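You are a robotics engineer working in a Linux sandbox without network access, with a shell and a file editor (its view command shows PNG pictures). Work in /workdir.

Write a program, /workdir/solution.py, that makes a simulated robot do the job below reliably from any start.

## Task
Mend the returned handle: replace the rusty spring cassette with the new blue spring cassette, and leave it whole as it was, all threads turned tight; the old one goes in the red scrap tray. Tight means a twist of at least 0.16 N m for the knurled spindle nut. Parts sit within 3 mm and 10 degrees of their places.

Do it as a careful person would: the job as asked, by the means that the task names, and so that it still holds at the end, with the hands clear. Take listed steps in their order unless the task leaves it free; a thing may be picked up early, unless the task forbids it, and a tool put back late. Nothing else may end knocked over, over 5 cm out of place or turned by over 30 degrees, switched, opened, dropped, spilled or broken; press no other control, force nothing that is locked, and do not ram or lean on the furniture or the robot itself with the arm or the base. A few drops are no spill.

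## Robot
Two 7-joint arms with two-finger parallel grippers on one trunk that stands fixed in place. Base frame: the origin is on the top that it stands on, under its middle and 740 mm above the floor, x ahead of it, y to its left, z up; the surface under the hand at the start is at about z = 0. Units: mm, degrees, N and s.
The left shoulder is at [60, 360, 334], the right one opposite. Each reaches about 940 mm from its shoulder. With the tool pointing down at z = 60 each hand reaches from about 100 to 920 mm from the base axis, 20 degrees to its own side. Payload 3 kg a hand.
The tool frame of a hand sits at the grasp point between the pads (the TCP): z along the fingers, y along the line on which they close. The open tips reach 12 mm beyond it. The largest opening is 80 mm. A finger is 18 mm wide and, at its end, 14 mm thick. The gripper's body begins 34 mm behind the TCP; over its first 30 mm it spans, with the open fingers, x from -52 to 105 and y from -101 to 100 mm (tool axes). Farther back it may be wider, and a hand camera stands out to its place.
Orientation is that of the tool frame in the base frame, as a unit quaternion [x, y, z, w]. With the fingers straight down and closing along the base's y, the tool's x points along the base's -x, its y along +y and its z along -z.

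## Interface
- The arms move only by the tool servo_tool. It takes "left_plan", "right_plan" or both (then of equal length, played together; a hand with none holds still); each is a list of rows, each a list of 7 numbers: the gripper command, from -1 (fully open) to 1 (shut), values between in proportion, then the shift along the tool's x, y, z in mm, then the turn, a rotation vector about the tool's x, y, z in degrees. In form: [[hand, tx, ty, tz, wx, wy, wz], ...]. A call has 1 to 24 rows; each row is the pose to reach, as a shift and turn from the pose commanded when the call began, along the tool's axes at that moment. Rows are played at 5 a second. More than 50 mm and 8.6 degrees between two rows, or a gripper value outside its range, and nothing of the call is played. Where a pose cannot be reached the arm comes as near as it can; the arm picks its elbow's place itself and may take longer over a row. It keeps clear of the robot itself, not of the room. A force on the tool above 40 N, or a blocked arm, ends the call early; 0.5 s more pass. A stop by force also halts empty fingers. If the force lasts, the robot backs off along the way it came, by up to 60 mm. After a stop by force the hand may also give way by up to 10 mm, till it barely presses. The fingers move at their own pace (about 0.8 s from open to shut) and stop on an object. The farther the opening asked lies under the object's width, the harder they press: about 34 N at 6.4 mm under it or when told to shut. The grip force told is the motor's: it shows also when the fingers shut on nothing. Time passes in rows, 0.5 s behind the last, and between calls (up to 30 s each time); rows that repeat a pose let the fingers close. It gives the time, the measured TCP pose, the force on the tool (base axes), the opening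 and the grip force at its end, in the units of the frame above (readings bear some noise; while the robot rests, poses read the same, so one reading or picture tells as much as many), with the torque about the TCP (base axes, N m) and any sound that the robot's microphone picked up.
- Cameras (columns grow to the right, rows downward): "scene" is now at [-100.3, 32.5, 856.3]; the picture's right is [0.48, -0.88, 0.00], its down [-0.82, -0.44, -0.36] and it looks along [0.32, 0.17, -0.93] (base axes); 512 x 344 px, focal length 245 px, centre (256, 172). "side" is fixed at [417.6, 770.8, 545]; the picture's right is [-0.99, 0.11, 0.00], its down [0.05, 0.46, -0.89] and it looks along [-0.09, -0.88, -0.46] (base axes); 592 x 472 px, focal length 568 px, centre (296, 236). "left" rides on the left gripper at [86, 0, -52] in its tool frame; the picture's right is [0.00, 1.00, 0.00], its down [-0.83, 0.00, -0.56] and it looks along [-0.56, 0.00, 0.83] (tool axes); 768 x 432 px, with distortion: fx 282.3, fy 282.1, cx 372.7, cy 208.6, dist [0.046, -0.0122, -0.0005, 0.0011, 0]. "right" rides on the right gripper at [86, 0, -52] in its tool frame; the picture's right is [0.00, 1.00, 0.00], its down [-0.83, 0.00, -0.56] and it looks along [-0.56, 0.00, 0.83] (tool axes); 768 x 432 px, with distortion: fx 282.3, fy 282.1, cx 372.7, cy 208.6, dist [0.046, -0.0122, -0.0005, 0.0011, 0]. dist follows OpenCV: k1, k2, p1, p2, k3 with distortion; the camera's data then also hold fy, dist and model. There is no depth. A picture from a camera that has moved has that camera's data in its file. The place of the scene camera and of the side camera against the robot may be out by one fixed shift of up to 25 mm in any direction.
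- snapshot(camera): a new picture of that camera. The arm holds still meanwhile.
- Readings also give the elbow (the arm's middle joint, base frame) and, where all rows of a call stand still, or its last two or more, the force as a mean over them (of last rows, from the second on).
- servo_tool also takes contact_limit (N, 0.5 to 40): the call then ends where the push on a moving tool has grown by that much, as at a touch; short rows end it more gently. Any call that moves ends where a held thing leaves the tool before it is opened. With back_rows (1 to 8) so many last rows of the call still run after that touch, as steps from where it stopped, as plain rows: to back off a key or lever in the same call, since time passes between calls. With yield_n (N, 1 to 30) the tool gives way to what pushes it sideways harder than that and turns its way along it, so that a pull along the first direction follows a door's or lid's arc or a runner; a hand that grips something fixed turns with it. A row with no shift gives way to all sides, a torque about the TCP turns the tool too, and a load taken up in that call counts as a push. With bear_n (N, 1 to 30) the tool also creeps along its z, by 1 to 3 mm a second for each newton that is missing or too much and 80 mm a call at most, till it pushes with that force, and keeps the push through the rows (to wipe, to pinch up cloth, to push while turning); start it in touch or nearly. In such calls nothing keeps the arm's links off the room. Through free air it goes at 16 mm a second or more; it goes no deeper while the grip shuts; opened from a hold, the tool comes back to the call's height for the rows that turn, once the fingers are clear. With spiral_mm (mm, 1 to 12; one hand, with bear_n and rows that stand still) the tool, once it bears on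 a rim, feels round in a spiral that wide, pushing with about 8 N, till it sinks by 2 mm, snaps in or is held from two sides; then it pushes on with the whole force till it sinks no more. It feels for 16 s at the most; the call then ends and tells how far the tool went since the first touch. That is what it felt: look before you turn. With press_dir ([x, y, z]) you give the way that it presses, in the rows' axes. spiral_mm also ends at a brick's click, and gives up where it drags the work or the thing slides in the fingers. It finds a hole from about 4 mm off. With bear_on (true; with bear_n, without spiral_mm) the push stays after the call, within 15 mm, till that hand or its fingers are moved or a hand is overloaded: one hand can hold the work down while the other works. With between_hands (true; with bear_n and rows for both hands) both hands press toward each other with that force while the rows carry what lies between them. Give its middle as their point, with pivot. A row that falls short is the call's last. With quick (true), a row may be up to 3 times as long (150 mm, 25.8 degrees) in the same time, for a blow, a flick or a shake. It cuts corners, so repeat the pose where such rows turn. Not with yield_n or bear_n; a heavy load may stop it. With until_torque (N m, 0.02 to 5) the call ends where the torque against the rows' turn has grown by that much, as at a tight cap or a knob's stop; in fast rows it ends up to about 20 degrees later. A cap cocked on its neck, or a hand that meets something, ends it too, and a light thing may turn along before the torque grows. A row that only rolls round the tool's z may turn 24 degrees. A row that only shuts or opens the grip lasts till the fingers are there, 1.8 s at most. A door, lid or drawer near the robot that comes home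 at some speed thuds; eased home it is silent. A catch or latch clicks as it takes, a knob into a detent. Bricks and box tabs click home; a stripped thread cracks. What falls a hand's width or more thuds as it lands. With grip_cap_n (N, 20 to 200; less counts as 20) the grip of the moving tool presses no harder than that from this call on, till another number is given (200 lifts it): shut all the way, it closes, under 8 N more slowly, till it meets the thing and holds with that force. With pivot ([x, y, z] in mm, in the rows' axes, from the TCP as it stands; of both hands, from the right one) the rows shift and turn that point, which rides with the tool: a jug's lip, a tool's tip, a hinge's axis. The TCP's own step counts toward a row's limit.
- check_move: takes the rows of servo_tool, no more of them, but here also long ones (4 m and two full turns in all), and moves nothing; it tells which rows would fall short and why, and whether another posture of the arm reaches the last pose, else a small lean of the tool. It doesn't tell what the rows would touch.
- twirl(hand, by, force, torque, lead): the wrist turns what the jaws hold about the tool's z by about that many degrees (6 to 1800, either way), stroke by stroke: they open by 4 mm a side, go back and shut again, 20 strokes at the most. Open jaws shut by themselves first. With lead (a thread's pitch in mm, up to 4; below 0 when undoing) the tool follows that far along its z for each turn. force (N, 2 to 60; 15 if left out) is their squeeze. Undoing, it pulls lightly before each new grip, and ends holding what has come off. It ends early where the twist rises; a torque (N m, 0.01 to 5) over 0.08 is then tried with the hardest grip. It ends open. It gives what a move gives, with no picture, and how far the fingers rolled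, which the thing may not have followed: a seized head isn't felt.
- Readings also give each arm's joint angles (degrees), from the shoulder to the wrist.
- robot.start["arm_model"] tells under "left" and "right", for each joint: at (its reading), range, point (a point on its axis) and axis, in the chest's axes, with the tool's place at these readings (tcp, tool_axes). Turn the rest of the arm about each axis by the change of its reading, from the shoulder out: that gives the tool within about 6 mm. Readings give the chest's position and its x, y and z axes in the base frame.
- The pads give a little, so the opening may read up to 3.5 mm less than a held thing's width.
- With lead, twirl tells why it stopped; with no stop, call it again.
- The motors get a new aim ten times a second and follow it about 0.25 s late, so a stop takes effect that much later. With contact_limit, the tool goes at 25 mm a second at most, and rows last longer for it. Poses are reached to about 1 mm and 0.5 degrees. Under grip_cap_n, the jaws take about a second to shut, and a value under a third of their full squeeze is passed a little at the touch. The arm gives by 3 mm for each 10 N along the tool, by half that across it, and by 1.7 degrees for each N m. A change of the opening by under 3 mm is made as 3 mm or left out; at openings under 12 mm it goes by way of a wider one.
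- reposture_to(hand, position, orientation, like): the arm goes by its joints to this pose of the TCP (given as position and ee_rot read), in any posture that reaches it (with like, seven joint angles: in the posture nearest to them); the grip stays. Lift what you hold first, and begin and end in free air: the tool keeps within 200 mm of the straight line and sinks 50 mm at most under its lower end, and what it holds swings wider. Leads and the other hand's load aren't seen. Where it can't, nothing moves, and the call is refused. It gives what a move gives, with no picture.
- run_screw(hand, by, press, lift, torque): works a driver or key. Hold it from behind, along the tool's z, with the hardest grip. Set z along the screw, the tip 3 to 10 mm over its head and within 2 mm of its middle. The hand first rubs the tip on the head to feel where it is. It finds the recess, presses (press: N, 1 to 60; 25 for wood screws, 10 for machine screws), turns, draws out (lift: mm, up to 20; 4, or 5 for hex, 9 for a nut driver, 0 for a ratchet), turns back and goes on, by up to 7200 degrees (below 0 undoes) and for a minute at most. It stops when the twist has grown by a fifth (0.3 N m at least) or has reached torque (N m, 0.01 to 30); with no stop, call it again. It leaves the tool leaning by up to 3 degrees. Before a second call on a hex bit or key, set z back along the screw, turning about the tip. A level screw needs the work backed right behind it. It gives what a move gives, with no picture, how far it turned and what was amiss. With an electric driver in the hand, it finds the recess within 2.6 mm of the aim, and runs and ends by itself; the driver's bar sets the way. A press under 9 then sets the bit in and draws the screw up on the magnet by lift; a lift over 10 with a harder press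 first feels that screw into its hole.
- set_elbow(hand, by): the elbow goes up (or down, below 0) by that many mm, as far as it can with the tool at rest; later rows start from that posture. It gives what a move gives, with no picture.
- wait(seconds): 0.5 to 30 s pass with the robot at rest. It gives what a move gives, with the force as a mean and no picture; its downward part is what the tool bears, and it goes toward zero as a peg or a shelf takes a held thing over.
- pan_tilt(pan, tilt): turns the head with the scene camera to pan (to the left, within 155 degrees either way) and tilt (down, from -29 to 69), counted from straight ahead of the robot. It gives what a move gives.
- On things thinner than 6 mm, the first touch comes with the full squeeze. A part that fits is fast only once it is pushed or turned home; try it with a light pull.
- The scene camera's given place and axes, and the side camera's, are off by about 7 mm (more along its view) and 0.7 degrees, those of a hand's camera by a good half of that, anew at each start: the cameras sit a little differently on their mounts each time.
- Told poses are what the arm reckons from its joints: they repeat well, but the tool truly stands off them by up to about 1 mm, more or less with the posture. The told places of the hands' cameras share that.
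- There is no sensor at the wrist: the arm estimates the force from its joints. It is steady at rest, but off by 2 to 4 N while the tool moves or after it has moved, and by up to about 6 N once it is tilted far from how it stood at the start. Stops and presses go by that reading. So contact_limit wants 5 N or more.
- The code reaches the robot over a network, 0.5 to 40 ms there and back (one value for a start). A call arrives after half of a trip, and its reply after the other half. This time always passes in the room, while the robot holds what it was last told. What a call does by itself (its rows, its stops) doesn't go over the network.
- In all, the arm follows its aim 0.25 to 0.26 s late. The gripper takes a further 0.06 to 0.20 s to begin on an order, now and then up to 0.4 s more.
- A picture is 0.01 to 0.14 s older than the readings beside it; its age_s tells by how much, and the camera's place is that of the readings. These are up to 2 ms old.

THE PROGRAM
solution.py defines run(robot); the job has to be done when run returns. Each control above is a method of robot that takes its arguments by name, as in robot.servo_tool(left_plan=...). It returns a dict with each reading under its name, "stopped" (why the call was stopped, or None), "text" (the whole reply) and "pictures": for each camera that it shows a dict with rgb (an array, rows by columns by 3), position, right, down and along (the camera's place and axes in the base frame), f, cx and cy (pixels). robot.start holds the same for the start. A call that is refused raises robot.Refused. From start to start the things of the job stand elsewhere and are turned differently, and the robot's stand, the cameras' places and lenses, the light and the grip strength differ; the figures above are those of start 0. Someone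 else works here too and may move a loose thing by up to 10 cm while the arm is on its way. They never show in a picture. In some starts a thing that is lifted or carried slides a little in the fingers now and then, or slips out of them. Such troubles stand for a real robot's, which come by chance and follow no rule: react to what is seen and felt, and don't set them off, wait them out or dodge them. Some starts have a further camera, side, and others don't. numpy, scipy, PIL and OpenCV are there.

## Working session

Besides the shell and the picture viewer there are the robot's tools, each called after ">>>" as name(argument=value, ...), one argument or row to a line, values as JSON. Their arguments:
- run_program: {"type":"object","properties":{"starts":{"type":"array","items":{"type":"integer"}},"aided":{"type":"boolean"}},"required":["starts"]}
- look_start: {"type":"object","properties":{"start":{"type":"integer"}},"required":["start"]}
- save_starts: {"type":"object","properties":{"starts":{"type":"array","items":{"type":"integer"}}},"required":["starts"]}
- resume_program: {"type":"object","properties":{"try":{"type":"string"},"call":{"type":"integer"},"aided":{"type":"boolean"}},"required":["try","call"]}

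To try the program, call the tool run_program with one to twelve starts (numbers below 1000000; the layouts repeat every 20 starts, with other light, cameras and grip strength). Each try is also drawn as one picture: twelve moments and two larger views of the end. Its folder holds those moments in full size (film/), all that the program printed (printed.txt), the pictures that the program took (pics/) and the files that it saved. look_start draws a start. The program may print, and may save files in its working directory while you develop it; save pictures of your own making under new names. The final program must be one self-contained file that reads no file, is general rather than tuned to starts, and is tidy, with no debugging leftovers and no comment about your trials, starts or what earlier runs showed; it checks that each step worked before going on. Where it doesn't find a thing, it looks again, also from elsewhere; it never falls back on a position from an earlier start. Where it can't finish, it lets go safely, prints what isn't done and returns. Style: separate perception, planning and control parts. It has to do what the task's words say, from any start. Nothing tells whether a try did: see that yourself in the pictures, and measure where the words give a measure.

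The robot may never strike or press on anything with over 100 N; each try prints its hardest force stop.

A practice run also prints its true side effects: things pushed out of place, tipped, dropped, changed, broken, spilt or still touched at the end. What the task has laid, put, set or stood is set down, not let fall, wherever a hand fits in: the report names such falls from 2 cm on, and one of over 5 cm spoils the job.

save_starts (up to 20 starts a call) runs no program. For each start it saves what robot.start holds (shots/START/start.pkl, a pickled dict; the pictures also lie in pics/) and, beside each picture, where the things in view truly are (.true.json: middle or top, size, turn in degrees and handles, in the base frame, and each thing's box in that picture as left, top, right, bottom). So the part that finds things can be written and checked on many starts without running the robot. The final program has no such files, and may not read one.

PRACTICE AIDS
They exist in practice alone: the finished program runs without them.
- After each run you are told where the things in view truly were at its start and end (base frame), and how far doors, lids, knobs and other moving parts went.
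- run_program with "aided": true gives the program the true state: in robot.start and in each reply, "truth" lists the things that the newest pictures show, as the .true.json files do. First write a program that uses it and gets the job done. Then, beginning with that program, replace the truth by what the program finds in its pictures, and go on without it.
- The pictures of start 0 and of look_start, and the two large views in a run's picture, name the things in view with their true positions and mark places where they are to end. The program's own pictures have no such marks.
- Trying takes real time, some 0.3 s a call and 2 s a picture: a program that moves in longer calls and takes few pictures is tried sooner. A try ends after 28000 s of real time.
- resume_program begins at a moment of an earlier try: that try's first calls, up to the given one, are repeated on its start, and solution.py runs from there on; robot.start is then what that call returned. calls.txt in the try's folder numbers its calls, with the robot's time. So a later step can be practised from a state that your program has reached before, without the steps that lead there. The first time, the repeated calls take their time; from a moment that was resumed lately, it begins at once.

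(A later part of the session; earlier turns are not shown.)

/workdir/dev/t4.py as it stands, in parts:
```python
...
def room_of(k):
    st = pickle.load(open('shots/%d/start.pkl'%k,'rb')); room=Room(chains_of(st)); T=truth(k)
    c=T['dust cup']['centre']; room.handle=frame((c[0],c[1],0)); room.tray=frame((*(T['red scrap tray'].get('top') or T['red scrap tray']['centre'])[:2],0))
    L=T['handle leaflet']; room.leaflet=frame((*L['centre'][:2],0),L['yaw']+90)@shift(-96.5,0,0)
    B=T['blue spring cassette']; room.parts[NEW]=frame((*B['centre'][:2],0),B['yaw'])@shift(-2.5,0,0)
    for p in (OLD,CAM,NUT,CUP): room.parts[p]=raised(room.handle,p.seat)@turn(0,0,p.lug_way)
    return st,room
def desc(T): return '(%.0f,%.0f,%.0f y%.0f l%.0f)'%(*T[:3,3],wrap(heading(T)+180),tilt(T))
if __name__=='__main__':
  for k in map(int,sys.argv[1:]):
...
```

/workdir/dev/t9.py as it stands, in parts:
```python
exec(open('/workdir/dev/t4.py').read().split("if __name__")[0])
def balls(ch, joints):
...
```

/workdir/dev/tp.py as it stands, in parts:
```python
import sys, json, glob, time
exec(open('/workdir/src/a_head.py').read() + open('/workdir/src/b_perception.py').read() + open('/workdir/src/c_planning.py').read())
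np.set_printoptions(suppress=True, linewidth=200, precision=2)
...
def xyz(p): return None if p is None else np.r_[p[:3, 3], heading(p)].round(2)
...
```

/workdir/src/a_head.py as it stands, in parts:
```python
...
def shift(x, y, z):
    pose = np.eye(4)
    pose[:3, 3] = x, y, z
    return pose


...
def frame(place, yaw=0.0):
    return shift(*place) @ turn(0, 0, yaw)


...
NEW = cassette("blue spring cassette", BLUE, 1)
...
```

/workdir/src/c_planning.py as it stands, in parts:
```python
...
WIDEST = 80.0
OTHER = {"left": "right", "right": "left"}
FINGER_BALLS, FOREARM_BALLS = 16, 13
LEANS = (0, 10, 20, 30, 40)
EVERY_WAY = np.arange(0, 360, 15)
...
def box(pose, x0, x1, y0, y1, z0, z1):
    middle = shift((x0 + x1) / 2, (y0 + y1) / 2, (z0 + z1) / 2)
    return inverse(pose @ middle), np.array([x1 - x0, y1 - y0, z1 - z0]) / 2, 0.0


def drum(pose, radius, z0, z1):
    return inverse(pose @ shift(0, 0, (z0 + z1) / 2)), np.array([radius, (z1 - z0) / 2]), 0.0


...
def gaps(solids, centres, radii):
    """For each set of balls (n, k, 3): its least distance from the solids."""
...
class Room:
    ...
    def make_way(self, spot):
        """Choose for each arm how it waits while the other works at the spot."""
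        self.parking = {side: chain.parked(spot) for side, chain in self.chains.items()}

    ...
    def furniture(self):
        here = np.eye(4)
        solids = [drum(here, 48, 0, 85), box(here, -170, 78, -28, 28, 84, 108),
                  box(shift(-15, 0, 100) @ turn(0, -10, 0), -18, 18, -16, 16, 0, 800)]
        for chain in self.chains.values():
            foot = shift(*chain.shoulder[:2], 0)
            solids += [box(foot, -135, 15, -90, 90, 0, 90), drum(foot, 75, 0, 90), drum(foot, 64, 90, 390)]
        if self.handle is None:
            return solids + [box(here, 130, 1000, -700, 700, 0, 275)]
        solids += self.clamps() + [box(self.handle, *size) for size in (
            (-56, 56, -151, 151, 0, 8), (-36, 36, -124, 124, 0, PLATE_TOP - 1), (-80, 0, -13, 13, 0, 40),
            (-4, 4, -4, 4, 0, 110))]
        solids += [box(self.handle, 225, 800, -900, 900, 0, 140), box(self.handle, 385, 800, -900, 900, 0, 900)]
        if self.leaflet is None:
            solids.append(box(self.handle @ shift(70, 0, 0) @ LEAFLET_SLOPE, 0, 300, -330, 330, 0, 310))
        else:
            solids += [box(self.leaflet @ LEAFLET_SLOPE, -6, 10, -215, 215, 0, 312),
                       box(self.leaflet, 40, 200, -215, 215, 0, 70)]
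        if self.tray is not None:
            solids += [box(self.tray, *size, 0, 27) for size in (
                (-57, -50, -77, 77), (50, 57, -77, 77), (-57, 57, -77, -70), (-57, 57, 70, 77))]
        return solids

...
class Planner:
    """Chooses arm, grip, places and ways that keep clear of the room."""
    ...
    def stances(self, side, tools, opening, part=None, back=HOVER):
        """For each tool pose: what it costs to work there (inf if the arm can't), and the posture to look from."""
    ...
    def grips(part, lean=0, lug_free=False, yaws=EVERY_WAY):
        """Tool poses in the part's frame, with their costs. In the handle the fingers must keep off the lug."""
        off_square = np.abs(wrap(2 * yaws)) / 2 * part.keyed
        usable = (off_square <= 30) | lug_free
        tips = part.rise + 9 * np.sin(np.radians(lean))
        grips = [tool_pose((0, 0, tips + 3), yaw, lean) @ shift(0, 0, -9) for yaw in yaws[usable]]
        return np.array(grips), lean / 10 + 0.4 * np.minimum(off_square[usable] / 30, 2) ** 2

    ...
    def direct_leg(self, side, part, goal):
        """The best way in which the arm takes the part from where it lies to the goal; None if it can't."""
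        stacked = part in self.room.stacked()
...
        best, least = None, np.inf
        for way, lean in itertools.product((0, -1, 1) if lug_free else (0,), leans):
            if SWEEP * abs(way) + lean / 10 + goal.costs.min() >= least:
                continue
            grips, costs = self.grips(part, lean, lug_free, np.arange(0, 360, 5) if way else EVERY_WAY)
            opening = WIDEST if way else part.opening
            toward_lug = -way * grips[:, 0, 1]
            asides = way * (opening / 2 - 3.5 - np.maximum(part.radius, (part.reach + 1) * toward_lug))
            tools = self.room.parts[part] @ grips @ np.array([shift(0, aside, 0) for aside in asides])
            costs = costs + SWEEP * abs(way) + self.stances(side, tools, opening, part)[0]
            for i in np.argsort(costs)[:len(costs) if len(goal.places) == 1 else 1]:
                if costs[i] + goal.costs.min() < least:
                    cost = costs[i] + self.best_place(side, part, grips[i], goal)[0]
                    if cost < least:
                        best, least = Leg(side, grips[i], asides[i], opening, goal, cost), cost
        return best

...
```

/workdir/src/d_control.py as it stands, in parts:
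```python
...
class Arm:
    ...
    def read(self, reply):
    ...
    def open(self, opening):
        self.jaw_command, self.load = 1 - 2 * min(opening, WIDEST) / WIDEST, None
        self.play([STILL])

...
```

```bash
cd /workdir && python3 - <<'EOF'
def sub(f, a, b, n=1):
    s=open(f).read(); assert s.count(a)>=1, (f,a); open(f,'w').write(s.replace(a,b) if n==0 else s.replace(a,b,n))
C='src/c_planning.py'
sub(C,'solids += [box(foot, -135, 15, -90, 90, 0, 90), drum(foot, 75, 0, 90), drum(foot, 64, 90, 390)]','solids += [box(foot, -155, 0, -95, 95, 0, 100), drum(foot, 103, 0, 141), drum(foot, 64, 141, 390)]')
sub(C,'LEANS = (0, 10, 20, 30, 40)','LEANS = (0, 10, -10, 20, -20, 30, 40)')
sub(C,'9 * np.sin(np.radians(lean))','9 * np.sin(np.radians(abs(lean)))')
sub(C,'np.array(grips), lean / 10','np.array(grips), abs(lean) / 10')
sub(C,'SWEEP * abs(way) + lean / 10','SWEEP * abs(way) + abs(lean) / 10')
EOF
cat > dev/t11.py <<'EOF'
exec(open('/workdir/dev/t4.py').read().split("if __name__")[0])
def valid(room, p):
    q=np.array([[p[0],p[1],0.]]); F=room.furniture()
    S=[F[0]]+F[9:]+[box(room.tray,-57,57,-77,77,0,27)]
    for ch in room.chains.values():
        foot=shift(*ch.shoulder[:2],0); S+=[drum(foot,80,0,90),box(foot,-155,0,-95,95,0,100)]
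    return gaps(S,q[:,None]+[0,0,6],27)[0]>0 and np.hypot(*p)>100
def pickable(room,P,part):
    best=np.inf
    for way,lean in itertools.product((0,-1,1),LEANS):
        grips,costs=P.grips(part,lean,True,np.arange(0,360,5) if way else EVERY_WAY)
        opening=WIDEST if way else part.opening
        asides=way*(opening/2-3.5-np.maximum(part.radius,(part.reach+1)*(-way*grips[:,0,1])))
        tools=room.parts[part]@grips@np.array([shift(0,a,0) for a in asides])
        for side in OTHER:
            best=min(best,P.stances(side,tools,opening,part)[0].min())
            if best<np.inf: return True
    return False
if __name__=='__main__':
  for k in map(int,sys.argv[1:]):
    st,room=room_of(k); P=Planner(room); c=room.parts[NEW][:2,3].copy(); rng=np.random.default_rng(k); bad=[]; n=0
    room.make_way(room.parts[NEW][:3,3]); base=pickable(room,P,NEW)
    while n<40:
        a=rng.uniform(0,2*np.pi); p=c+rng.uniform(40,100)*np.array([np.cos(a),np.sin(a)])
        if not valid(room,p): continue
        n+=1; room.parts[NEW]=frame((*p,0),rng.uniform(0,360)); room.make_way(room.parts[NEW][:3,3])
        if not pickable(room,P,NEW): bad.append(p.round().astype(int).tolist())
    print(k,base,'jig',room.handle[:2,3],'leaf',xyz(room.leaflet).round(),len(bad),str(bad[:9]).replace(' ',''),flush=True)
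EOF
export OMP_NUM_THREADS=1; python3 dev/t11.py 0 1 2 3 4 5 6 7 8 9 > /tmp/a.txt 2>&1 & python3 dev/t11.py 10 11 12 13 14 15 16 17 18 19 > /tmp/b.txt 2>&1; wait; cat /tmp/a.txt /tmp/b.txt
```

```text
0 True jig [200. -70.] leaf [388. -54.   0.   3.] 7 [[109,-149],[-25,-220],[-10,-231],[99,-113],[109,-202],[86,-233],[12,-235]]
1 True jig [300. -20.] leaf [444.  20.   0.  10.] 0 []
2 True jig [250. -20.] leaf [345. -86.   0. -10.] 4 [[100,-260],[129,-268],[142,-275],[105,-239]]
3 True jig [300. -70.] leaf [ 391. -119.    0.   -3.] 0 []
4 True jig [300. -20.] leaf [441. -35.   0.  -1.] 0 []
5 True jig [250.  80.] leaf [364. 124.   0.   0.] 5 [[128,-251],[143,-268],[177,-324],[140,-259],[151,-265]]
6 True jig [300. -20.] leaf [408.  -7.   0.   9.] 0 []
7 True jig [300. -20.] leaf [424.   8.   0.  -4.] 0 []
8 True jig [250. -70.] leaf [ 465. -154.    0.    1.] 0 []
9 True jig [300. -20.] leaf [473. -79.   0. -11.] 10 [[99,-255],[96,-255],[103,-258],[111,-262],[107,-238],[161,-294],[152,-303],[95,-238],[85,-245]]
10 True jig [200. -20.] leaf [414. -78.   0.   0.] 0 []
11 True jig [300. -20.] leaf [459.  43.   0. -11.] 0 []
12 True jig [300. -20.] leaf [481. -18.   0.  10.] 6 [[424,84],[415,70],[432,61],[413,66],[384,77],[385,82]]
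13 True jig [ 300. -120.] leaf [ 486. -142.    0.   -6.] 0 []
14 True jig [250.  30.] leaf [457. -42.   0.  -3.] 0 []
15 True jig [250.  30.] leaf [362. -15.   0. -11.] 0 []
16 True jig [300.  80.] leaf [398.  85.   0.   8.] 0 []
17 True jig [250. -20.] leaf [402. -11.   0.   0.] 6 [[143,-16],[111,-15],[162,53],[116,-39],[158,49],[123,-25]]
18 True jig [ 250. -170.] leaf [ 435. -174.    0.   -6.] 0 []
19 True jig [300.  30.] leaf [407. -26.   0. -13.] 0 []
```

```bash
cd /workdir && ls && wc -l src/* dev/* && cat dev/mk.sh && cat src/a_head.py
```

```text
__pycache__
dev
pics
runs
shots
solution.py
src
start0
v
   202 src/a_head.py
   262 src/b_perception.py
   448 src/c_planning.py
   520 src/d_control.py
    52 dev/ba.py
    62 dev/base.py
    15 dev/e1.py
    25 dev/e10.py
    15 dev/e11.py
    26 dev/e2.py
     8 dev/e3.py
    24 dev/e4.py
     9 dev/e5.py
    24 dev/e6.py
    11 dev/e7.py
     7 dev/e8.py
    23 dev/e9.py
     1 dev/fix1.npy
    67 dev/hooks.py
    22 dev/kin.py
     3 dev/lg.sh
     9 dev/m2.py
    25 dev/m3.py
    21 dev/m4.py
    15 dev/meas.py
     4 dev/mk.sh
    10 dev/mont.py
    16 dev/pic.py
     3 dev/sum.sh
    16 dev/t1.py
     5 dev/t10.py
    28 dev/t11.py
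    13 dev/t2.py
     9 dev/t3.py
    27 dev/t4.py
     3 dev/t4all.sh
    15 dev/t5.py
    18 dev/t6.py
    14 dev/t7.py
    19 dev/t8.py
    32 dev/t9.py
    23 dev/tp.py
    17 dev/x1.py
    41 dev/x2.py
    29 dev/x3.py
  2238 total
#!/bin/bash
cd /workdir
if [ "$1" = final ]; then cat src/*.py > solution.py; else cat src/*.py dev/hooks.py > solution.py; fi
python3 -m py_compile solution.py && python3 -m pyflakes solution.py 2>/dev/null | head; wc -l solution.py
"""Mend the returned handle: swap its rusty spring cassette for the new blue one.

The stack on the square spindle is, from below: spring cassette, stop cam, knurled nut, dust cup.
Units are mm, degrees, N and s. Poses are 4 x 4 matrices in the base frame unless named otherwise.
The file has four parts: what the things look like, perception, planning and control.
"""
import contextlib
import itertools
from dataclasses import dataclass

import cv2
import numpy as np
from scipy.ndimage import gaussian_filter1d
from scipy.optimize import least_squares
from scipy.spatial.transform import Rotation


class Trouble(Exception):
    """A step could not be done."""


class Mishap(Trouble):
    """Something went wrong that another try may put right."""


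class Blocked(Mishap):
    """The arm did not get to where it was sent."""


# ======================================================================================
# Poses
# ======================================================================================

def shift(x, y, z):
    pose = np.eye(4)
    pose[:3, 3] = x, y, z
    return pose


def turn(x, y, z):
    pose = np.eye(4)
    pose[:3, :3] = Rotation.from_rotvec([x, y, z], degrees=True).as_matrix()
    return pose


def frame(place, yaw=0.0):
    return shift(*place) @ turn(0, 0, yaw)


def tool_pose(place, yaw, lean=0.0):
    """Fingers down, the camera toward yaw + 180; a lean tips the fingers toward the camera's side."""
    return frame(place, yaw) @ turn(0, 180, 0) @ turn(0, lean, 0)


def raised(pose, height):
    return shift(0, 0, height) @ pose


def inverse(pose):
    return np.linalg.inv(pose)


def carry(pose, points):
    """Points (n, 3) moved by one pose or by a stack of them."""
    return points @ np.swapaxes(pose[..., :3, :3], -1, -2) + pose[..., None, :3, 3]


def heading(pose):
    return float(np.degrees(np.arctan2(pose[1, 0], pose[0, 0])))


def tilt(pose):
    return float(np.degrees(np.arccos(min(1.0, abs(pose[2, 2])))))


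def wrap(angle):
    return (angle + 180.0) % 360.0 - 180.0


def apart(a, b):
    """Level distance between two poses."""
    return float(np.linalg.norm(a[:2, 3] - b[:2, 3]))


def rotation_vector(pose):
    return Rotation.from_matrix(pose[:3, :3]).as_rotvec(degrees=True)


def grid(half_x, half_y, step):
    x, y = np.meshgrid(np.arange(-half_x, half_x + 1e-6, step), np.arange(-half_y, half_y + 1e-6, step))
    return np.c_[x.ravel(), y.ravel(), np.zeros(x.size)]


# ======================================================================================
# The things
# ======================================================================================
# An outline is an array of edge points, one row each: place (3), level outward normal (2), the
# height of the wall under the edge, the colour channel, and whether the inside is higher (1) or
# lower (-1) in that channel, or either (0).

LIGHT, BLUE, YELLOW, RED = range(4)


def ring(radius, z, channel, sign, count, wall=0.0, skip=0.0):
    angle = np.radians(np.linspace(skip, 360 - skip, count, endpoint=bool(skip)))
    c, s = np.cos(angle), np.sin(angle)
    return np.c_[radius * c, radius * s, np.full(count, z), c, s, np.tile([wall, channel, sign], (count, 1))]


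def side(start, end, z, channel, sign, count, wall=0.0):
    """A straight edge with the inside to its left."""
    start, along = np.array(start, float), np.subtract(end, start)
    points = start + np.linspace(0.15, 0.85, count)[:, None] * along
    normal = np.array([along[1], -along[0]]) / np.linalg.norm(along)
    return np.c_[points, np.tile([z, *normal, wall, channel, sign], (count, 1))]


def oblong(x0, x1, y0, y1, z, channel, sign, count, wall=0.0):
    corners = [(x0, y0), (x1, y0), (x1, y1), (x0, y1)]
    return np.vstack([side(corners[i], corners[(i + 1) % 4], z, channel, sign, count, wall) for i in range(4)])


def lug(root, reach, half, z, channel, sign):
    corners = [(root, -half), (reach, -half), (reach, half), (root, half)]
    return np.vstack([side(corners[i], corners[i + 1], z, channel, sign, 6, z) for i in range(3)])


@dataclass(frozen=True, eq=False)
class Part:
    """A loose round part. Its frame is under its middle, with x toward the lug, if it has one."""
    name: str
    radius: float
    height: float
    reach: float          # radius with the lug
    rise: float           # how far above its underside the finger tips take it
    rests: tuple          # heights at which its underside may rest on the spindle, its seat first
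    lug_way: float        # its yaw in the handle
    rings: np.ndarray     # the edges that look the same however it is turned
    marks: np.ndarray     # the edges that show how it is turned

    @property
    def seat(self):
        return self.rests[0]

    @property
    def keyed(self):
        return len(self.marks) > 0

    @property
    def opening(self):
        """How wide the jaws open to go round it."""
        return 2 * self.radius + 20

    @property
    def outline(self):
        return np.vstack([self.rings, self.marks])


def cassette(name, channel, sign):
    rings = np.vstack([ring(18.7, 13, channel, sign, 36, wall=13, skip=18), ring(16.0, 13, channel, -1, 24),
                       ring(7.5, 13, channel, 1, 12)])
    marks = np.vstack([lug(18.7, 24.0, 3.5, 12, channel, sign), oblong(-4.2, 4.2, -4.2, 4.2, 13, channel, -sign, 4)])
    return Part(name, 18.7, 13, 24.3, 3.5, (80, SQUARE_TOP, STUD_TOP), -90, rings, marks)


# The handle's frame is on the bench under the spindle, with y toward the yellow label.
HOLDER_FOOT = 8.0
PLATE_TOP = 80.0
SQUARE_TOP = 101.0
STUD_TOP = 110.0
LABEL = oblong(-12, 12, 40, 80, PLATE_TOP, YELLOW, 1, 10)
HOLDER = np.vstack([LABEL, side((-55, 150), (-55, -150), 8, LIGHT, -1, 16, wall=8),
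                    side((-55, -150), (55, -150), 8, LIGHT, -1, 6, wall=8),
                    side((55, -150), (55, 150), 8, LIGHT, -1, 16, wall=8),
                    side((55, 150), (-55, 150), 8, LIGHT, -1, 6, wall=8)])
PLATE = np.vstack([LABEL] + [side((32 * s, y * s), (32 * s, (y + 60) * s), PLATE_TOP, LIGHT, 1, 8)
                             for s in (-1, 1) for y in (-92, 32)])
THREAD_PITCH = 1.0
THREAD_TURNS = 6.2

NO_MARKS = np.zeros((0, 8))
NEW = cassette("blue spring cassette", BLUE, 1)
OLD = cassette("rusty spring cassette", RED, 0)
CAM = Part("stop cam", 13.2, 9, 22.5, 1.8, (93, SQUARE_TOP, STUD_TOP), 90,
           ring(13.2, 8.6, YELLOW, 1, 36, wall=8.2, skip=30),
           np.vstack([lug(13.2, 22.0, 5.0, 7, YELLOW, 1), oblong(-4.25, 4.25, -4.25, 4.25, 9, YELLOW, -1, 5)]))
NUT = Part("spindle nut", 12.8, 12, 13, 1.8, (102, 102 + THREAD_TURNS * THREAD_PITCH), 0,
           np.vstack([ring(12.8, 12, LIGHT, 0, 32, wall=12), ring(3.3, 12, LIGHT, -1, 20)]), NO_MARKS)
CUP = Part("dust cup", 28, 40, 28, 16, (80,), 0,
           np.vstack([ring(28, 38, channel, 1, 48, wall=38) for channel in (YELLOW, LIGHT)]), NO_MARKS)

TRAY = oblong(-55, 55, -75, 75, 26, RED, 1, 10, wall=26)
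TRAY_FLOOR = 4.0

# The leaflet's frame is under the middle of its front edge, with x away from the reader. Its print is
# given as patches (left, right, bottom, top, brightness) on the sloping board.
LEAFLET_SLOPE = turn(0, 30, 0)
LEAFLET_PRINT = [(195, -70, 280, 296, -1), (-62, -192, 48, 90, -1), (-55, -180, 126, 136, -1),
                 (80, 0, 72, 84, -1), (20, -35, 46, 64, -1), (180, 115, 192, 210, -1), (95, -195, 144, 154, -1),
                 (198, 130, 14, 32, -1), (-58, -195, 14, 32, 1), (-58, -195, 102, 118, 1), (95, -45, 14, 30, 1),
                 (95, -45, 118, 136, 1), (195, 108, 146, 172, 1), (95, -195, 226, 240, 1), (-85, -200, 280, 298, 1)]
```

```bash
cd /workdir && cat src/c_planning.py
```

```text
# ======================================================================================
# Planning
# ======================================================================================

HOVER = 75.0                                    # the hand looks at its work from this far back
DRAWN_IN = np.array([0.0, -30, 0, 140, 0, 70, 0])
CLOSEST = 3.0                                   # least gap between the arm and the room
ELBOW_ROOM = 24.0                               # the robot keeps its arms this much farther apart
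RELAY = 4.0                                     # what it costs to set a part down and take it anew
SWEEP = 4.0                                     # what it costs to take a part from aside
WIDEST = 80.0
OTHER = {"left": "right", "right": "left"}
FINGER_BALLS, FOREARM_BALLS = 16, 13
LEANS = (0, 10, -10, 20, -20, 30, 40)
EVERY_WAY = np.arange(0, 360, 15)
CAMERA_PLACE, CAMERA_AXIS = np.array([86.0, 0, -52]), np.array([-0.56, 0, 0.83])
STRAIGHT_DOWN = 34                              # the lean at which the camera looks straight down


def part_balls(part):
    """Balls (x, y, z, radius) that cover a part, in its frame."""
    size = min(part.height / 2, 7.0)
    angles = np.radians(np.arange(0, 360, 30))
    rim = (part.radius - size + 2) * np.c_[np.cos(angles), np.sin(angles)]
    return np.array([(x, y, z, size) for x, y in [*rim, (0, 0), (part.reach - size, 0)] for z in (size, part.height - size)])


def hand_balls(opening):
    """Balls (x, y, z, radius) that cover the hand, in the tool frame; those of the fingers come first."""
    half = opening / 2
    fingers = [(x, s * (half + y), z, r) for s in (-1, 1) for x in (-3, 3)
               for y, z, r in ((7, 5, 7), (8, -6, 8), (14, -18, 10), (20, -28, 11))]
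    body = [(x, y, z, 16) for x in (-15, 15) for y in np.linspace(-86, 86, 8) for z in (-50, -78, -106)]
    block = [(-45, y, z, 9) for y in (-9, 9) for z in (-41, -62)]
    camera = [(86, 0, -52, 21), (66, 0, -74, 11), (46, 0, -90, 11)]
    wrist = [(0, 0, z, 48) for z in (-135, -175, -215)]
    return np.array(fingers + body + block + camera + wrist, float)


class Chain:
    """The kinematics of one arm. Its methods take stacks of postures, in degrees."""

    def __init__(self, model, chest):
        self.zero = np.array(model["at"], float)
        self.low, self.high = np.array(model["range"], float).T
        self.points = carry(chest, np.array(model["point"], float))
        self.axes = np.array(model["axis"], float) @ chest[:3, :3].T
        self.axes /= np.linalg.norm(self.axes, axis=1, keepdims=True)
        self.tool = chest @ shift(*model["tcp"])
        self.tool[:3, :3] = chest[:3, :3] @ Rotation.from_matrix(np.transpose(model["tool_axes"])).as_matrix()
        self.shoulder = self.points[1]

    def forward(self, joints):
        """The tool's poses, and a point on and the direction of each joint's axis."""
        joints = np.atleast_2d(joints)
        link, points, axes = np.tile(np.eye(4), (len(joints), 1, 1)), [], []
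        for point, axis, angles in zip(self.points, self.axes, (joints - self.zero).T):
            points.append(link[:, :3, :3] @ point + link[:, :3, 3])
            axes.append(link[:, :3, :3] @ axis)
            step = np.tile(np.eye(4), (len(joints), 1, 1))
            step[:, :3, :3] = Rotation.from_rotvec(np.outer(angles, axis), degrees=True).as_matrix()
            step[:, :3, 3] = point - step[:, :3, :3] @ point
            link = link @ step
        return link @ self.tool, np.stack(points, 1), np.stack(axes, 1)

    def usual_postures(self, tools, swivel=0.0):
        """Rough postures with the elbow up, from which to solve for the tool poses."""
        x, y = (tools[:, :2, 3] - 200 * tools[:, :2, 2] - self.shoulder[:2]).T
        bearing = np.degrees(np.arctan2(y, x)) * self.axes[0, 2]
        joints = np.tile([0.0, 10, swivel, 130, 0, 40, 0], (len(tools), 1))
        joints[:, 0] = bearing - swivel
        error = np.swapaxes(self.forward(joints)[0], 1, 2)[:, :3, :3] @ tools[:, :3, :3]
        roll = np.degrees(np.arctan2(error[:, 1, 0] - error[:, 0, 1], error[:, 0, 0] + error[:, 1, 1]))
        joints[:, 6] = roll * np.sign(self.axes[6] @ self.tool[:3, 2])
        return joints

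    def solve(self, tools, joints):
        """Postures for the tool poses, near the given ones, and how far they keep from the joints' ends."""
        joints, middle = np.array(joints, float), (self.low[6] + self.high[6]) / 2
        for _ in range(25):
            poses, points, axes = self.forward(joints)
            twist = Rotation.from_matrix(tools[:, :3, :3] @ np.swapaxes(poses[:, :3, :3], 1, 2)).as_rotvec()
            error = np.c_[(tools - poses)[:, :3, 3] / 300, twist]
            if np.abs(error).max() < 1e-4:
                break
            rates = np.concatenate([np.cross(axes, poses[:, None, :3, 3] - points) / 300, axes], axis=2)
            change = (rates @ np.linalg.solve(np.swapaxes(rates, 1, 2) @ rates + 1e-3 * np.eye(6),
                                              error[..., None]))[..., 0]
            joints += np.degrees(change * np.minimum(1, 0.4 / (np.abs(change).max(1, keepdims=True) + 1e-9)))
            joints[:, :6] = joints[:, :6].clip(self.low[:6], self.high[:6])
        joints[:, 6] = middle + wrap(joints[:, 6] - middle)
        slack = np.minimum(joints - self.low, self.high - joints).min(1)
        return joints, np.where(np.abs(error).max(1) < 2e-3, slack, -1.0)

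    def drawn_in(self, joints):
        """The posture with the hand high and near the shoulder, facing the same way."""
        return np.r_[joints[0] + joints[2], DRAWN_IN[1:6], joints[6]].clip(self.low + 5, self.high - 5)

    def parked(self, spot):
        """The posture with the hand out to the side, and the slim side of the shoulder toward a spot close by."""
        x, y = spot[:2] - self.shoulder[:2]
        bearing = np.clip(np.degrees(np.arctan2(y, x)) * self.axes[0, 2], -40, 100) if np.hypot(x, y) < 280 else 40
        return np.array([bearing, -10, -50 - bearing, 115, 0, 65, 0])

    def balls(self, joints):
        """The tool's poses, and the centres and radii of balls that cover the forearm and the upper arm."""
        poses, points, axes = self.forward(joints)
        shoulder, elbow, wrist = points[:, 1], points[:, 3], points[:, 5]
        forearm = axes[:, 4] * np.sign(((wrist - elbow) * axes[:, 4]).sum(1, keepdims=True))
        balls = [(wrist - back * forearm, radius) for back, radius in ((0, 55), (240, 60), (310, 60))]
        balls += [(wrist - back * forearm + s * out * axes[:, 5], radius) for s in (-1, 1)
                  for back, out, radius in ((0, 78, 52), (60, 85, 42), (120, 70, 42), (180, 30, 55))]
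        balls += [(elbow + s * 55 * axes[:, 3], 60) for s in (-1, 1)]
        balls += [(shoulder + share * (points[:, 2] - shoulder), 62) for share in (0.35, 0.7)]
        balls += [(shoulder + s * 72 * axes[:, 1], 60) for s in (-1, 1)]
        return poses, np.stack([centre for centre, _ in balls], 1), np.array([radius for _, radius in balls], float)

    def forearm(self, joints):
        """The centres and radii of the balls that cover the forearm."""
        _, centres, radii = self.balls(joints)
        return centres[:, :FOREARM_BALLS], radii[:FOREARM_BALLS]


def box(pose, x0, x1, y0, y1, z0, z1):
    middle = shift((x0 + x1) / 2, (y0 + y1) / 2, (z0 + z1) / 2)
    return inverse(pose @ middle), np.array([x1 - x0, y1 - y0, z1 - z0]) / 2, 0.0


def drum(pose, radius, z0, z1):
    return inverse(pose @ shift(0, 0, (z0 + z1) / 2)), np.array([radius, (z1 - z0) / 2]), 0.0


def ball(centre, radius):
    return shift(*-centre), np.zeros(3), radius


def gaps(solids, centres, radii):
    """For each set of balls (n, k, 3): its least distance from the solids."""
    least = np.full(len(centres), np.inf)
    for into, half, rounding in solids:
        local = np.abs(centres @ into[:3, :3].T + into[:3, 3])
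        if len(half) == 2:
            local = np.stack([np.hypot(local[..., 0], local[..., 1]), local[..., 2]], axis=-1)
        beyond = local - half
        distance = np.linalg.norm(np.maximum(beyond, 0), axis=-1) + np.minimum(beyond.max(-1), 0)
        least = np.minimum(least, (distance - rounding - radii).min(-1))
    return least


class Room:
    """What is known of the bench: the fixed things, and where the loose parts lie."""

    def __init__(self, chains):
        self.chains = chains
        self.handle = self.tray = self.leaflet = None
        self.parts = {}
        self.make_way(np.zeros(3))

    def make_way(self, spot):
        """Choose for each arm how it waits while the other works at the spot."""
        self.parking = {side: chain.parked(spot) for side, chain in self.chains.items()}

    def clamps(self):
        return [] if self.handle is None else [box(self.handle, -50, 50, y - 14, y + 14, 0, 94) for y in (-100, 100)]

    def furniture(self):
        here = np.eye(4)
        solids = [drum(here, 48, 0, 85), box(here, -170, 78, -28, 28, 84, 108),
                  box(shift(-15, 0, 100) @ turn(0, -10, 0), -18, 18, -16, 16, 0, 800)]
        for chain in self.chains.values():
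            foot = shift(*chain.shoulder[:2], 0)
            solids += [box(foot, -155, 0, -95, 95, 0, 100), drum(foot, 103, 0, 141), drum(foot, 64, 141, 390)]
        if self.handle is None:
            return solids + [box(here, 130, 1000, -700, 700, 0, 275)]
        solids += self.clamps() + [box(self.handle, *size) for size in (
            (-56, 56, -151, 151, 0, 8), (-36, 36, -124, 124, 0, PLATE_TOP - 1), (-80, 0, -13, 13, 0, 40),
            (-4, 4, -4, 4, 0, 110))]
        solids += [box(self.handle, 225, 800, -900, 900, 0, 140), box(self.handle, 385, 800, -900, 900, 0, 900)]
        if self.leaflet is None:
            solids.append(box(self.handle @ shift(70, 0, 0) @ LEAFLET_SLOPE, 0, 300, -330, 330, 0, 310))
        else:
            solids += [box(self.leaflet @ LEAFLET_SLOPE, -6, 10, -215, 215, 0, 312),
                       box(self.leaflet, 40, 200, -215, 215, 0, 70)]
        if self.tray is not None:
            solids += [box(self.tray, *size, 0, 27) for size in (
                (-57, -50, -77, 77), (50, 57, -77, 77), (-57, 57, -77, -70), (-57, 57, 70, 77))]
        return solids

    def loose(self, without):
        return [drum(pose, part.reach, 0, part.height) for part, pose in self.parts.items() if part not in without]

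    def parked_arm(self, working):
        chain = self.chains[OTHER[working]]
        _, centres, radii = chain.balls(self.parking[OTHER[working]])
        return ([ball(centre, radius + ELBOW_ROOM) for centre, radius in zip(centres[0], radii)]
                + [drum(shift(*chain.shoulder[:2], 0), 60 + ELBOW_ROOM, 140, 390)])

    def stacked(self):
        return [part for part, pose in self.parts.items() if self.handle is not None and apart(pose, self.handle) < 6]

    def over_handle(self, pose):
        return self.handle is not None and bool((np.abs((inverse(self.handle) @ pose)[:2, 3]) < (60, 130)).all())

    def set_handle(self, handle):
        """Take a better pose for the handle, and with it for the parts on its spindle."""
        self.parts.update({part: handle @ inverse(self.handle) @ self.parts[part] for part in self.stacked()})
        self.handle = handle

    def ground(self, part, places):
        """The height of what the part would lie on at each of the places (n, 3); nan where it can't lie."""
        heights = np.where(self.open_bench(places, 2, list(self.parts)), 0.0, np.nan)
        for pose, half, height in ((self.tray, (45, 65), TRAY_FLOOR), (self.handle, (55, 150), HOLDER_FOOT),
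                                   (self.handle, (34, 120), PLATE_TOP)):
            heights[(np.abs(carry(inverse(pose), places)[:, :2]) < half).all(1)] = height
        for pose in [self.handle] + [pose for other, pose in self.parts.items() if other is not part]:
            heights[np.linalg.norm(places[:, :2] - pose[:2, 3], axis=1) < 15] = np.nan
        return heights

    def open_bench(self, places, gap, without=()):
        """Which of the places (n, 3) have that much free bench round them."""
        solids = self.furniture() + self.loose(without) + [box(self.tray, -57, 57, -77, 77, 0, 27)]
        return gaps(solids, places[:, None] * [1, 1, 0] + [0, 0, 6], gap) > 0


@dataclass
class Goal:
    """The poses in which a part may end, and what each costs."""
    places: np.ndarray
    costs: np.ndarray
    kind: str = "bench"

    @classmethod
    def among(cls, kind, spots, costs, yaws):
        places = np.array([spot @ turn(0, 0, yaw) for spot in spots for yaw in yaws])
        return cls(places, np.repeat(np.array(costs, float), len(yaws)), kind)


@dataclass
class Leg:
    """One carry of a part: by which arm, with which grip (the tool's pose in the part's frame), and where to.

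    In a tight place the wide open jaws come down aside of the part and sweep it to their middle.
    """
    side: str
    grip: np.ndarray
    aside: float
    opening: float
    goal: Goal
    cost: float

    def tool(self, pose):
        return pose @ self.grip @ shift(0, self.aside, 0)


class Planner:
    """Chooses arm, grip, places and ways that keep clear of the room."""

    def __init__(self, room):
        self.room = room
        self.shunned = {side: [] for side in room.chains}       # postures in which an arm was blocked

    def shun(self, side, posture):
        self.shunned[side].append(posture)

    def clearance(self, side, joints, opening, solids, load=None):
        """For each posture the gap between the arm, with its load (balls in the tool frame), and the solids."""
        chain = self.room.chains[side]
        hand = hand_balls(opening) if load is None else np.vstack([hand_balls(opening), load])
        return np.minimum(gaps(solids, carry(chain.forward(joints)[0], hand[:, :3]), hand[:, 3]),
                          gaps(solids, *chain.forearm(joints)))

    def stances(self, side, tools, opening, part=None, back=HOVER):
        """For each tool pose: what it costs to work there (inf if the arm can't), and the posture to look from."""
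        room, chain = self.room, self.room.chains[side]
        on_spindle = room.handle is not None and apart(tools[0], room.handle) < 10
        loose = room.loose([part] + room.stacked() * on_spindle)
        solids = room.furniture() + room.parked_arm(side) + loose
        (fingers, body), hovers = np.split(hand_balls(opening), [FINGER_BALLS]), tools @ shift(0, 0, -back)
        gap = np.min([gaps(solids, carry(tools @ shift(0, 0, -back * share), body[:, :3]), body[:, 3])
                      for share in (0, 0.33, 0.67, 1)], axis=0)
        gap = np.minimum(gap, (carry(tools, body[:, :3])[..., 2] - body[:, 3]).min(1))
        beside_fingers = solids if tools[0, 2, 3] < PLATE_TOP else room.clamps() + loose
        gap = np.minimum(gap, gaps(beside_fingers, carry(tools, fingers[:, :3]), fingers[:, 3]))
        costs, postures = np.full(len(tools), np.inf), np.zeros((len(tools), 7))
        free = np.flatnonzero(gap > CLOSEST)
        for swivel in (0, -45, 45) if len(free) else ():
            low, low_slack = chain.solve(tools[free], chain.usual_postures(tools[free], swivel))
            high, high_slack = chain.solve(hovers[free], low)
            slack = np.where(np.abs(high - low).max(1) < 40, np.minimum(low_slack, high_slack), -1)
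            least = np.minimum.reduce([gap[free]] + [gaps(solids, *chain.forearm(joints)) for joints in (low, high)])
            cost = (np.maximum(0, 18 - slack) / 5) ** 2 + (np.maximum(0, 16 - least) / 5) ** 2 + abs(swivel) / 60
            cost += 5 * sum(np.abs(high - posture).max(1) < 20 for posture in self.shunned[side])
            cost[(slack < 8) | (least < CLOSEST)] = np.inf
            better = cost < costs[free]
            costs[free[better]], postures[free[better]] = cost[better], high[better]
        return costs, postures

    def sights(self, side, spot, distance, lean, start):
        """Postures from which the camera looks at the spot from that far off, the handiest first."""
        back = shift(*-(CAMERA_PLACE + distance * CAMERA_AXIS))
        yaws = EVERY_WAY if distance < 300 else np.array([0, -15, 15, -30, 30])
        costs, postures = self.stances(side, np.array([tool_pose(spot, yaw, lean) @ back for yaw in yaws]), WIDEST, back=0)
        costs += np.abs(postures - start).max(1) / 200 if distance < 300 else np.abs(yaws) / 10
        return [postures[i] for i in np.argsort(costs) if costs[i] < 6]

    def calibration_postures(self, side, start):
        """Postures for close views of the handle from as many sides as the arm can."""
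        spot = (self.room.handle @ shift(0, 30, PLATE_TOP))[:3, 3]
        slanted = sorted(self.sights(side, spot, 185, 0, start), key=lambda joints: joints[6])
        chosen = [slanted[i] for i in sorted(set(np.linspace(0, len(slanted) - 1, 4).astype(int))) if slanted]
        if chosen and abs(chosen[0][6] - start[6]) > abs(chosen[-1][6] - start[6]):
            chosen.reverse()
        return self.sights(side, spot, 200, STRAIGHT_DOWN - 4, start)[:1] + chosen

    def spindle(self, part):
        yaws = [part.lug_way] if part.keyed else EVERY_WAY
        return Goal.among("spindle", [raised(self.room.handle, part.seat)], [0], yaws)

    def plate(self, part):
        """The nut's or the cam's waiting place on the handle's plate."""
        spot = self.room.handle @ shift(0, {NUT: 54, CAM: -58}[part], PLATE_TOP)
        return Goal.among("plate", [spot], [0], [part.lug_way] if part.keyed else EVERY_WAY)

    def tray(self, part):
        offsets = grid(14, 28, 14)
        spots = [self.room.tray @ shift(x, y, TRAY_FLOOR) for x, y, _ in offsets]
        return Goal.among("tray", spots, np.linalg.norm(offsets, axis=1) / 20, EVERY_WAY[::2])

    def bench(self, part):
        """Free places on the bench, the roomy ones near the handle first."""
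        room = self.room
        spots = grid(160, 400, 40) + [260, 0, 0]
        spots = spots[room.open_bench(spots, part.reach + 20, [part])]
        cramped = sum(~room.open_bench(spots, gap, [part]) for gap in (60, 75, 90))
        crowded = sum(np.linalg.norm(spots - pose[:3, 3], axis=1) < 170
                      for other, pose in room.parts.items() if other is not part and pose[2, 3] < 2)
        detour = sum(np.linalg.norm(spots - pose[:3, 3], axis=1) for pose in (room.handle, room.parts.get(part, room.handle)))
        costs = detour / 300 + 0.5 * cramped + 2 * crowded
        return Goal.among("bench", [shift(*spot) for spot in spots], costs, EVERY_WAY[::2])

    @staticmethod
    def grips(part, lean=0, lug_free=False, yaws=EVERY_WAY):
        """Tool poses in the part's frame, with their costs. In the handle the fingers must keep off the lug."""
        off_square = np.abs(wrap(2 * yaws)) / 2 * part.keyed
        usable = (off_square <= 30) | lug_free
        tips = part.rise + 9 * np.sin(np.radians(abs(lean)))
        grips = [tool_pose((0, 0, tips + 3), yaw, lean) @ shift(0, 0, -9) for yaw in yaws[usable]]
        return np.array(grips), abs(lean) / 10 + 0.4 * np.minimum(off_square[usable] / 30, 2) ** 2

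    def best_place(self, side, part, grip, goal, start=None):
        """Where in the goal the arm best puts the part with that grip: cost, the part's pose, posture above it."""
        best = np.inf, None, None
        order = np.argsort(goal.costs)
        for batch in np.array_split(order, len(order) // 200 + 1):
            if goal.costs[batch[0]] >= best[0]:
                break
            costs, postures = self.stances(side, goal.places[batch] @ grip, part.opening, part)
            costs += goal.costs[batch] + (0 if start is None else np.abs(postures - start).max(1) / 200)
            if costs.min() < best[0]:
                best = costs.min(), goal.places[batch[costs.argmin()]], postures[costs.argmin()]
        return best

    def direct_leg(self, side, part, goal):
        """The best way in which the arm takes the part from where it lies to the goal; None if it can't."""
        stacked = part in self.room.stacked()
        leans = (0,) if goal.kind == "spindle" or (stacked and part is not OLD) else LEANS
        lug_free = not (goal.kind == "spindle" or stacked)
        best, least = None, np.inf
        for way, lean in itertools.product((0, -1, 1) if lug_free else (0,), leans):
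            if SWEEP * abs(way) + abs(lean) / 10 + goal.costs.min() >= least:
                continue
            grips, costs = self.grips(part, lean, lug_free, np.arange(0, 360, 5) if way else EVERY_WAY)
            opening = WIDEST if way else part.opening
            toward_lug = -way * grips[:, 0, 1]
            asides = way * (opening / 2 - 3.5 - np.maximum(part.radius, (part.reach + 1) * toward_lug))
            tools = self.room.parts[part] @ grips @ np.array([shift(0, aside, 0) for aside in asides])
            costs = costs + SWEEP * abs(way) + self.stances(side, tools, opening, part)[0]
            for i in np.argsort(costs)[:len(costs) if len(goal.places) == 1 else 1]:
                if costs[i] + goal.costs.min() < least:
                    cost = costs[i] + self.best_place(side, part, grips[i], goal)[0]
                    if cost < least:
                        best, least = Leg(side, grips[i], asides[i], opening, goal, cost), cost
        return best

    def handover(self, sides, part, goal):
        """The places on the bench from which one of the arms can take the part on to the goal."""
        grips, grip_costs = self.grips(part)
        bench, onward = self.bench(part), np.inf
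        for side in sides:
            costs = grip_costs + [self.best_place(side, part, grip, goal)[0] for grip in grips]
            if np.isfinite(costs.min()):
                there = self.stances(side, bench.places @ grips[costs.argmin()], part.opening, part)[0]
                onward = np.minimum(onward, there + costs.min())
        costs = bench.costs + 2 * onward
        return Goal(bench.places[np.isfinite(costs)], costs[np.isfinite(costs)])

    def next_leg(self, part, goal, fitter):
        """The next carry toward the goal. Only the arm called fitter works on the spindle."""
        def best(sides, goal):
            legs = [self.direct_leg(side, part, goal) for side in sides] if len(goal.places) else []
            return min(filter(None, legs), key=lambda leg: leg.cost + 3 * (leg.side != fitter), default=None)

        takers = [fitter] if part in self.room.stacked() else list(self.room.chains)
        bringers = [fitter] if goal.kind == "spindle" else list(self.room.chains)
        direct = best([side for side in takers if side in bringers], goal)
        if direct and direct.cost < RELAY + 2:
            return direct
        relay = best(takers, self.handover(bringers, part, goal))
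        return direct if direct and (relay is None or direct.cost < relay.cost + RELAY) else relay

    def fitter(self):
        """The arm that stands better to the whole length of the handle."""
        tools = np.vstack([self.room.handle @ shift(0, y, 120) @ self.grips(NUT)[0] for y in (-90, 0, 90)])
        return min(self.room.chains, key=lambda side: np.minimum(self.stances(side, tools, 50)[0], 5).mean())

    def route(self, side, start, goal, opening, load=None):
        """Postures that lead from one to the other, clear of the room; None if there are none."""
        room, chain = self.room, self.room.chains[side]
        solids = room.furniture() + room.parked_arm(side) + room.loose([])
        ends = np.array([start, goal])
        wanted = min(20.0, self.clearance(side, ends, opening, solids, load).min() - 2)
        best, widest = None, min(CLOSEST, wanted)
        for way in self.detours(chain, ends):
            stops = [start] + way + [goal]
            path = np.vstack([np.linspace(a, b, int(np.abs(b - a).max() / 3) + 2) for a, b in zip(stops, stops[1:])])
            gap = self.clearance(side, path, opening, solids, load).min()
            if gap >= wanted:
                return stops[1:]
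            if gap > widest:
                best, widest = stops[1:], gap
        return best

    @staticmethod
    def detours(chain, ends):
        """Lists of postures to pass between the two ends, the plain ones first."""
        tools, lifts = chain.forward(ends)[0], []
        for height, outward in itertools.product((150, 200, 260, 330, 400), (0, 90)):
            lifted = tools.copy()
            lifted[:, 2, 3] = np.maximum(tools[:, 2, 3], height)
            lifted[:, 0, 3] += outward * (tools[:, 0, 3] < 200)
            joints, slack = chain.solve(lifted, ends)
            useful = (slack > 5) & (np.abs(lifted - tools).max((1, 2)) > 10) & (np.abs(joints - ends).max(1) < 70)
            lifts.append([[joints[i]] * int(useful[i]) for i in (0, 1)])
        drawn_in = [chain.drawn_in(joints) for joints in ends]
        for middle in ([], drawn_in[:1], drawn_in[1:], drawn_in):
            for leaving, arriving in [([], [])] + lifts:
                yield leaving + middle + arriving
```

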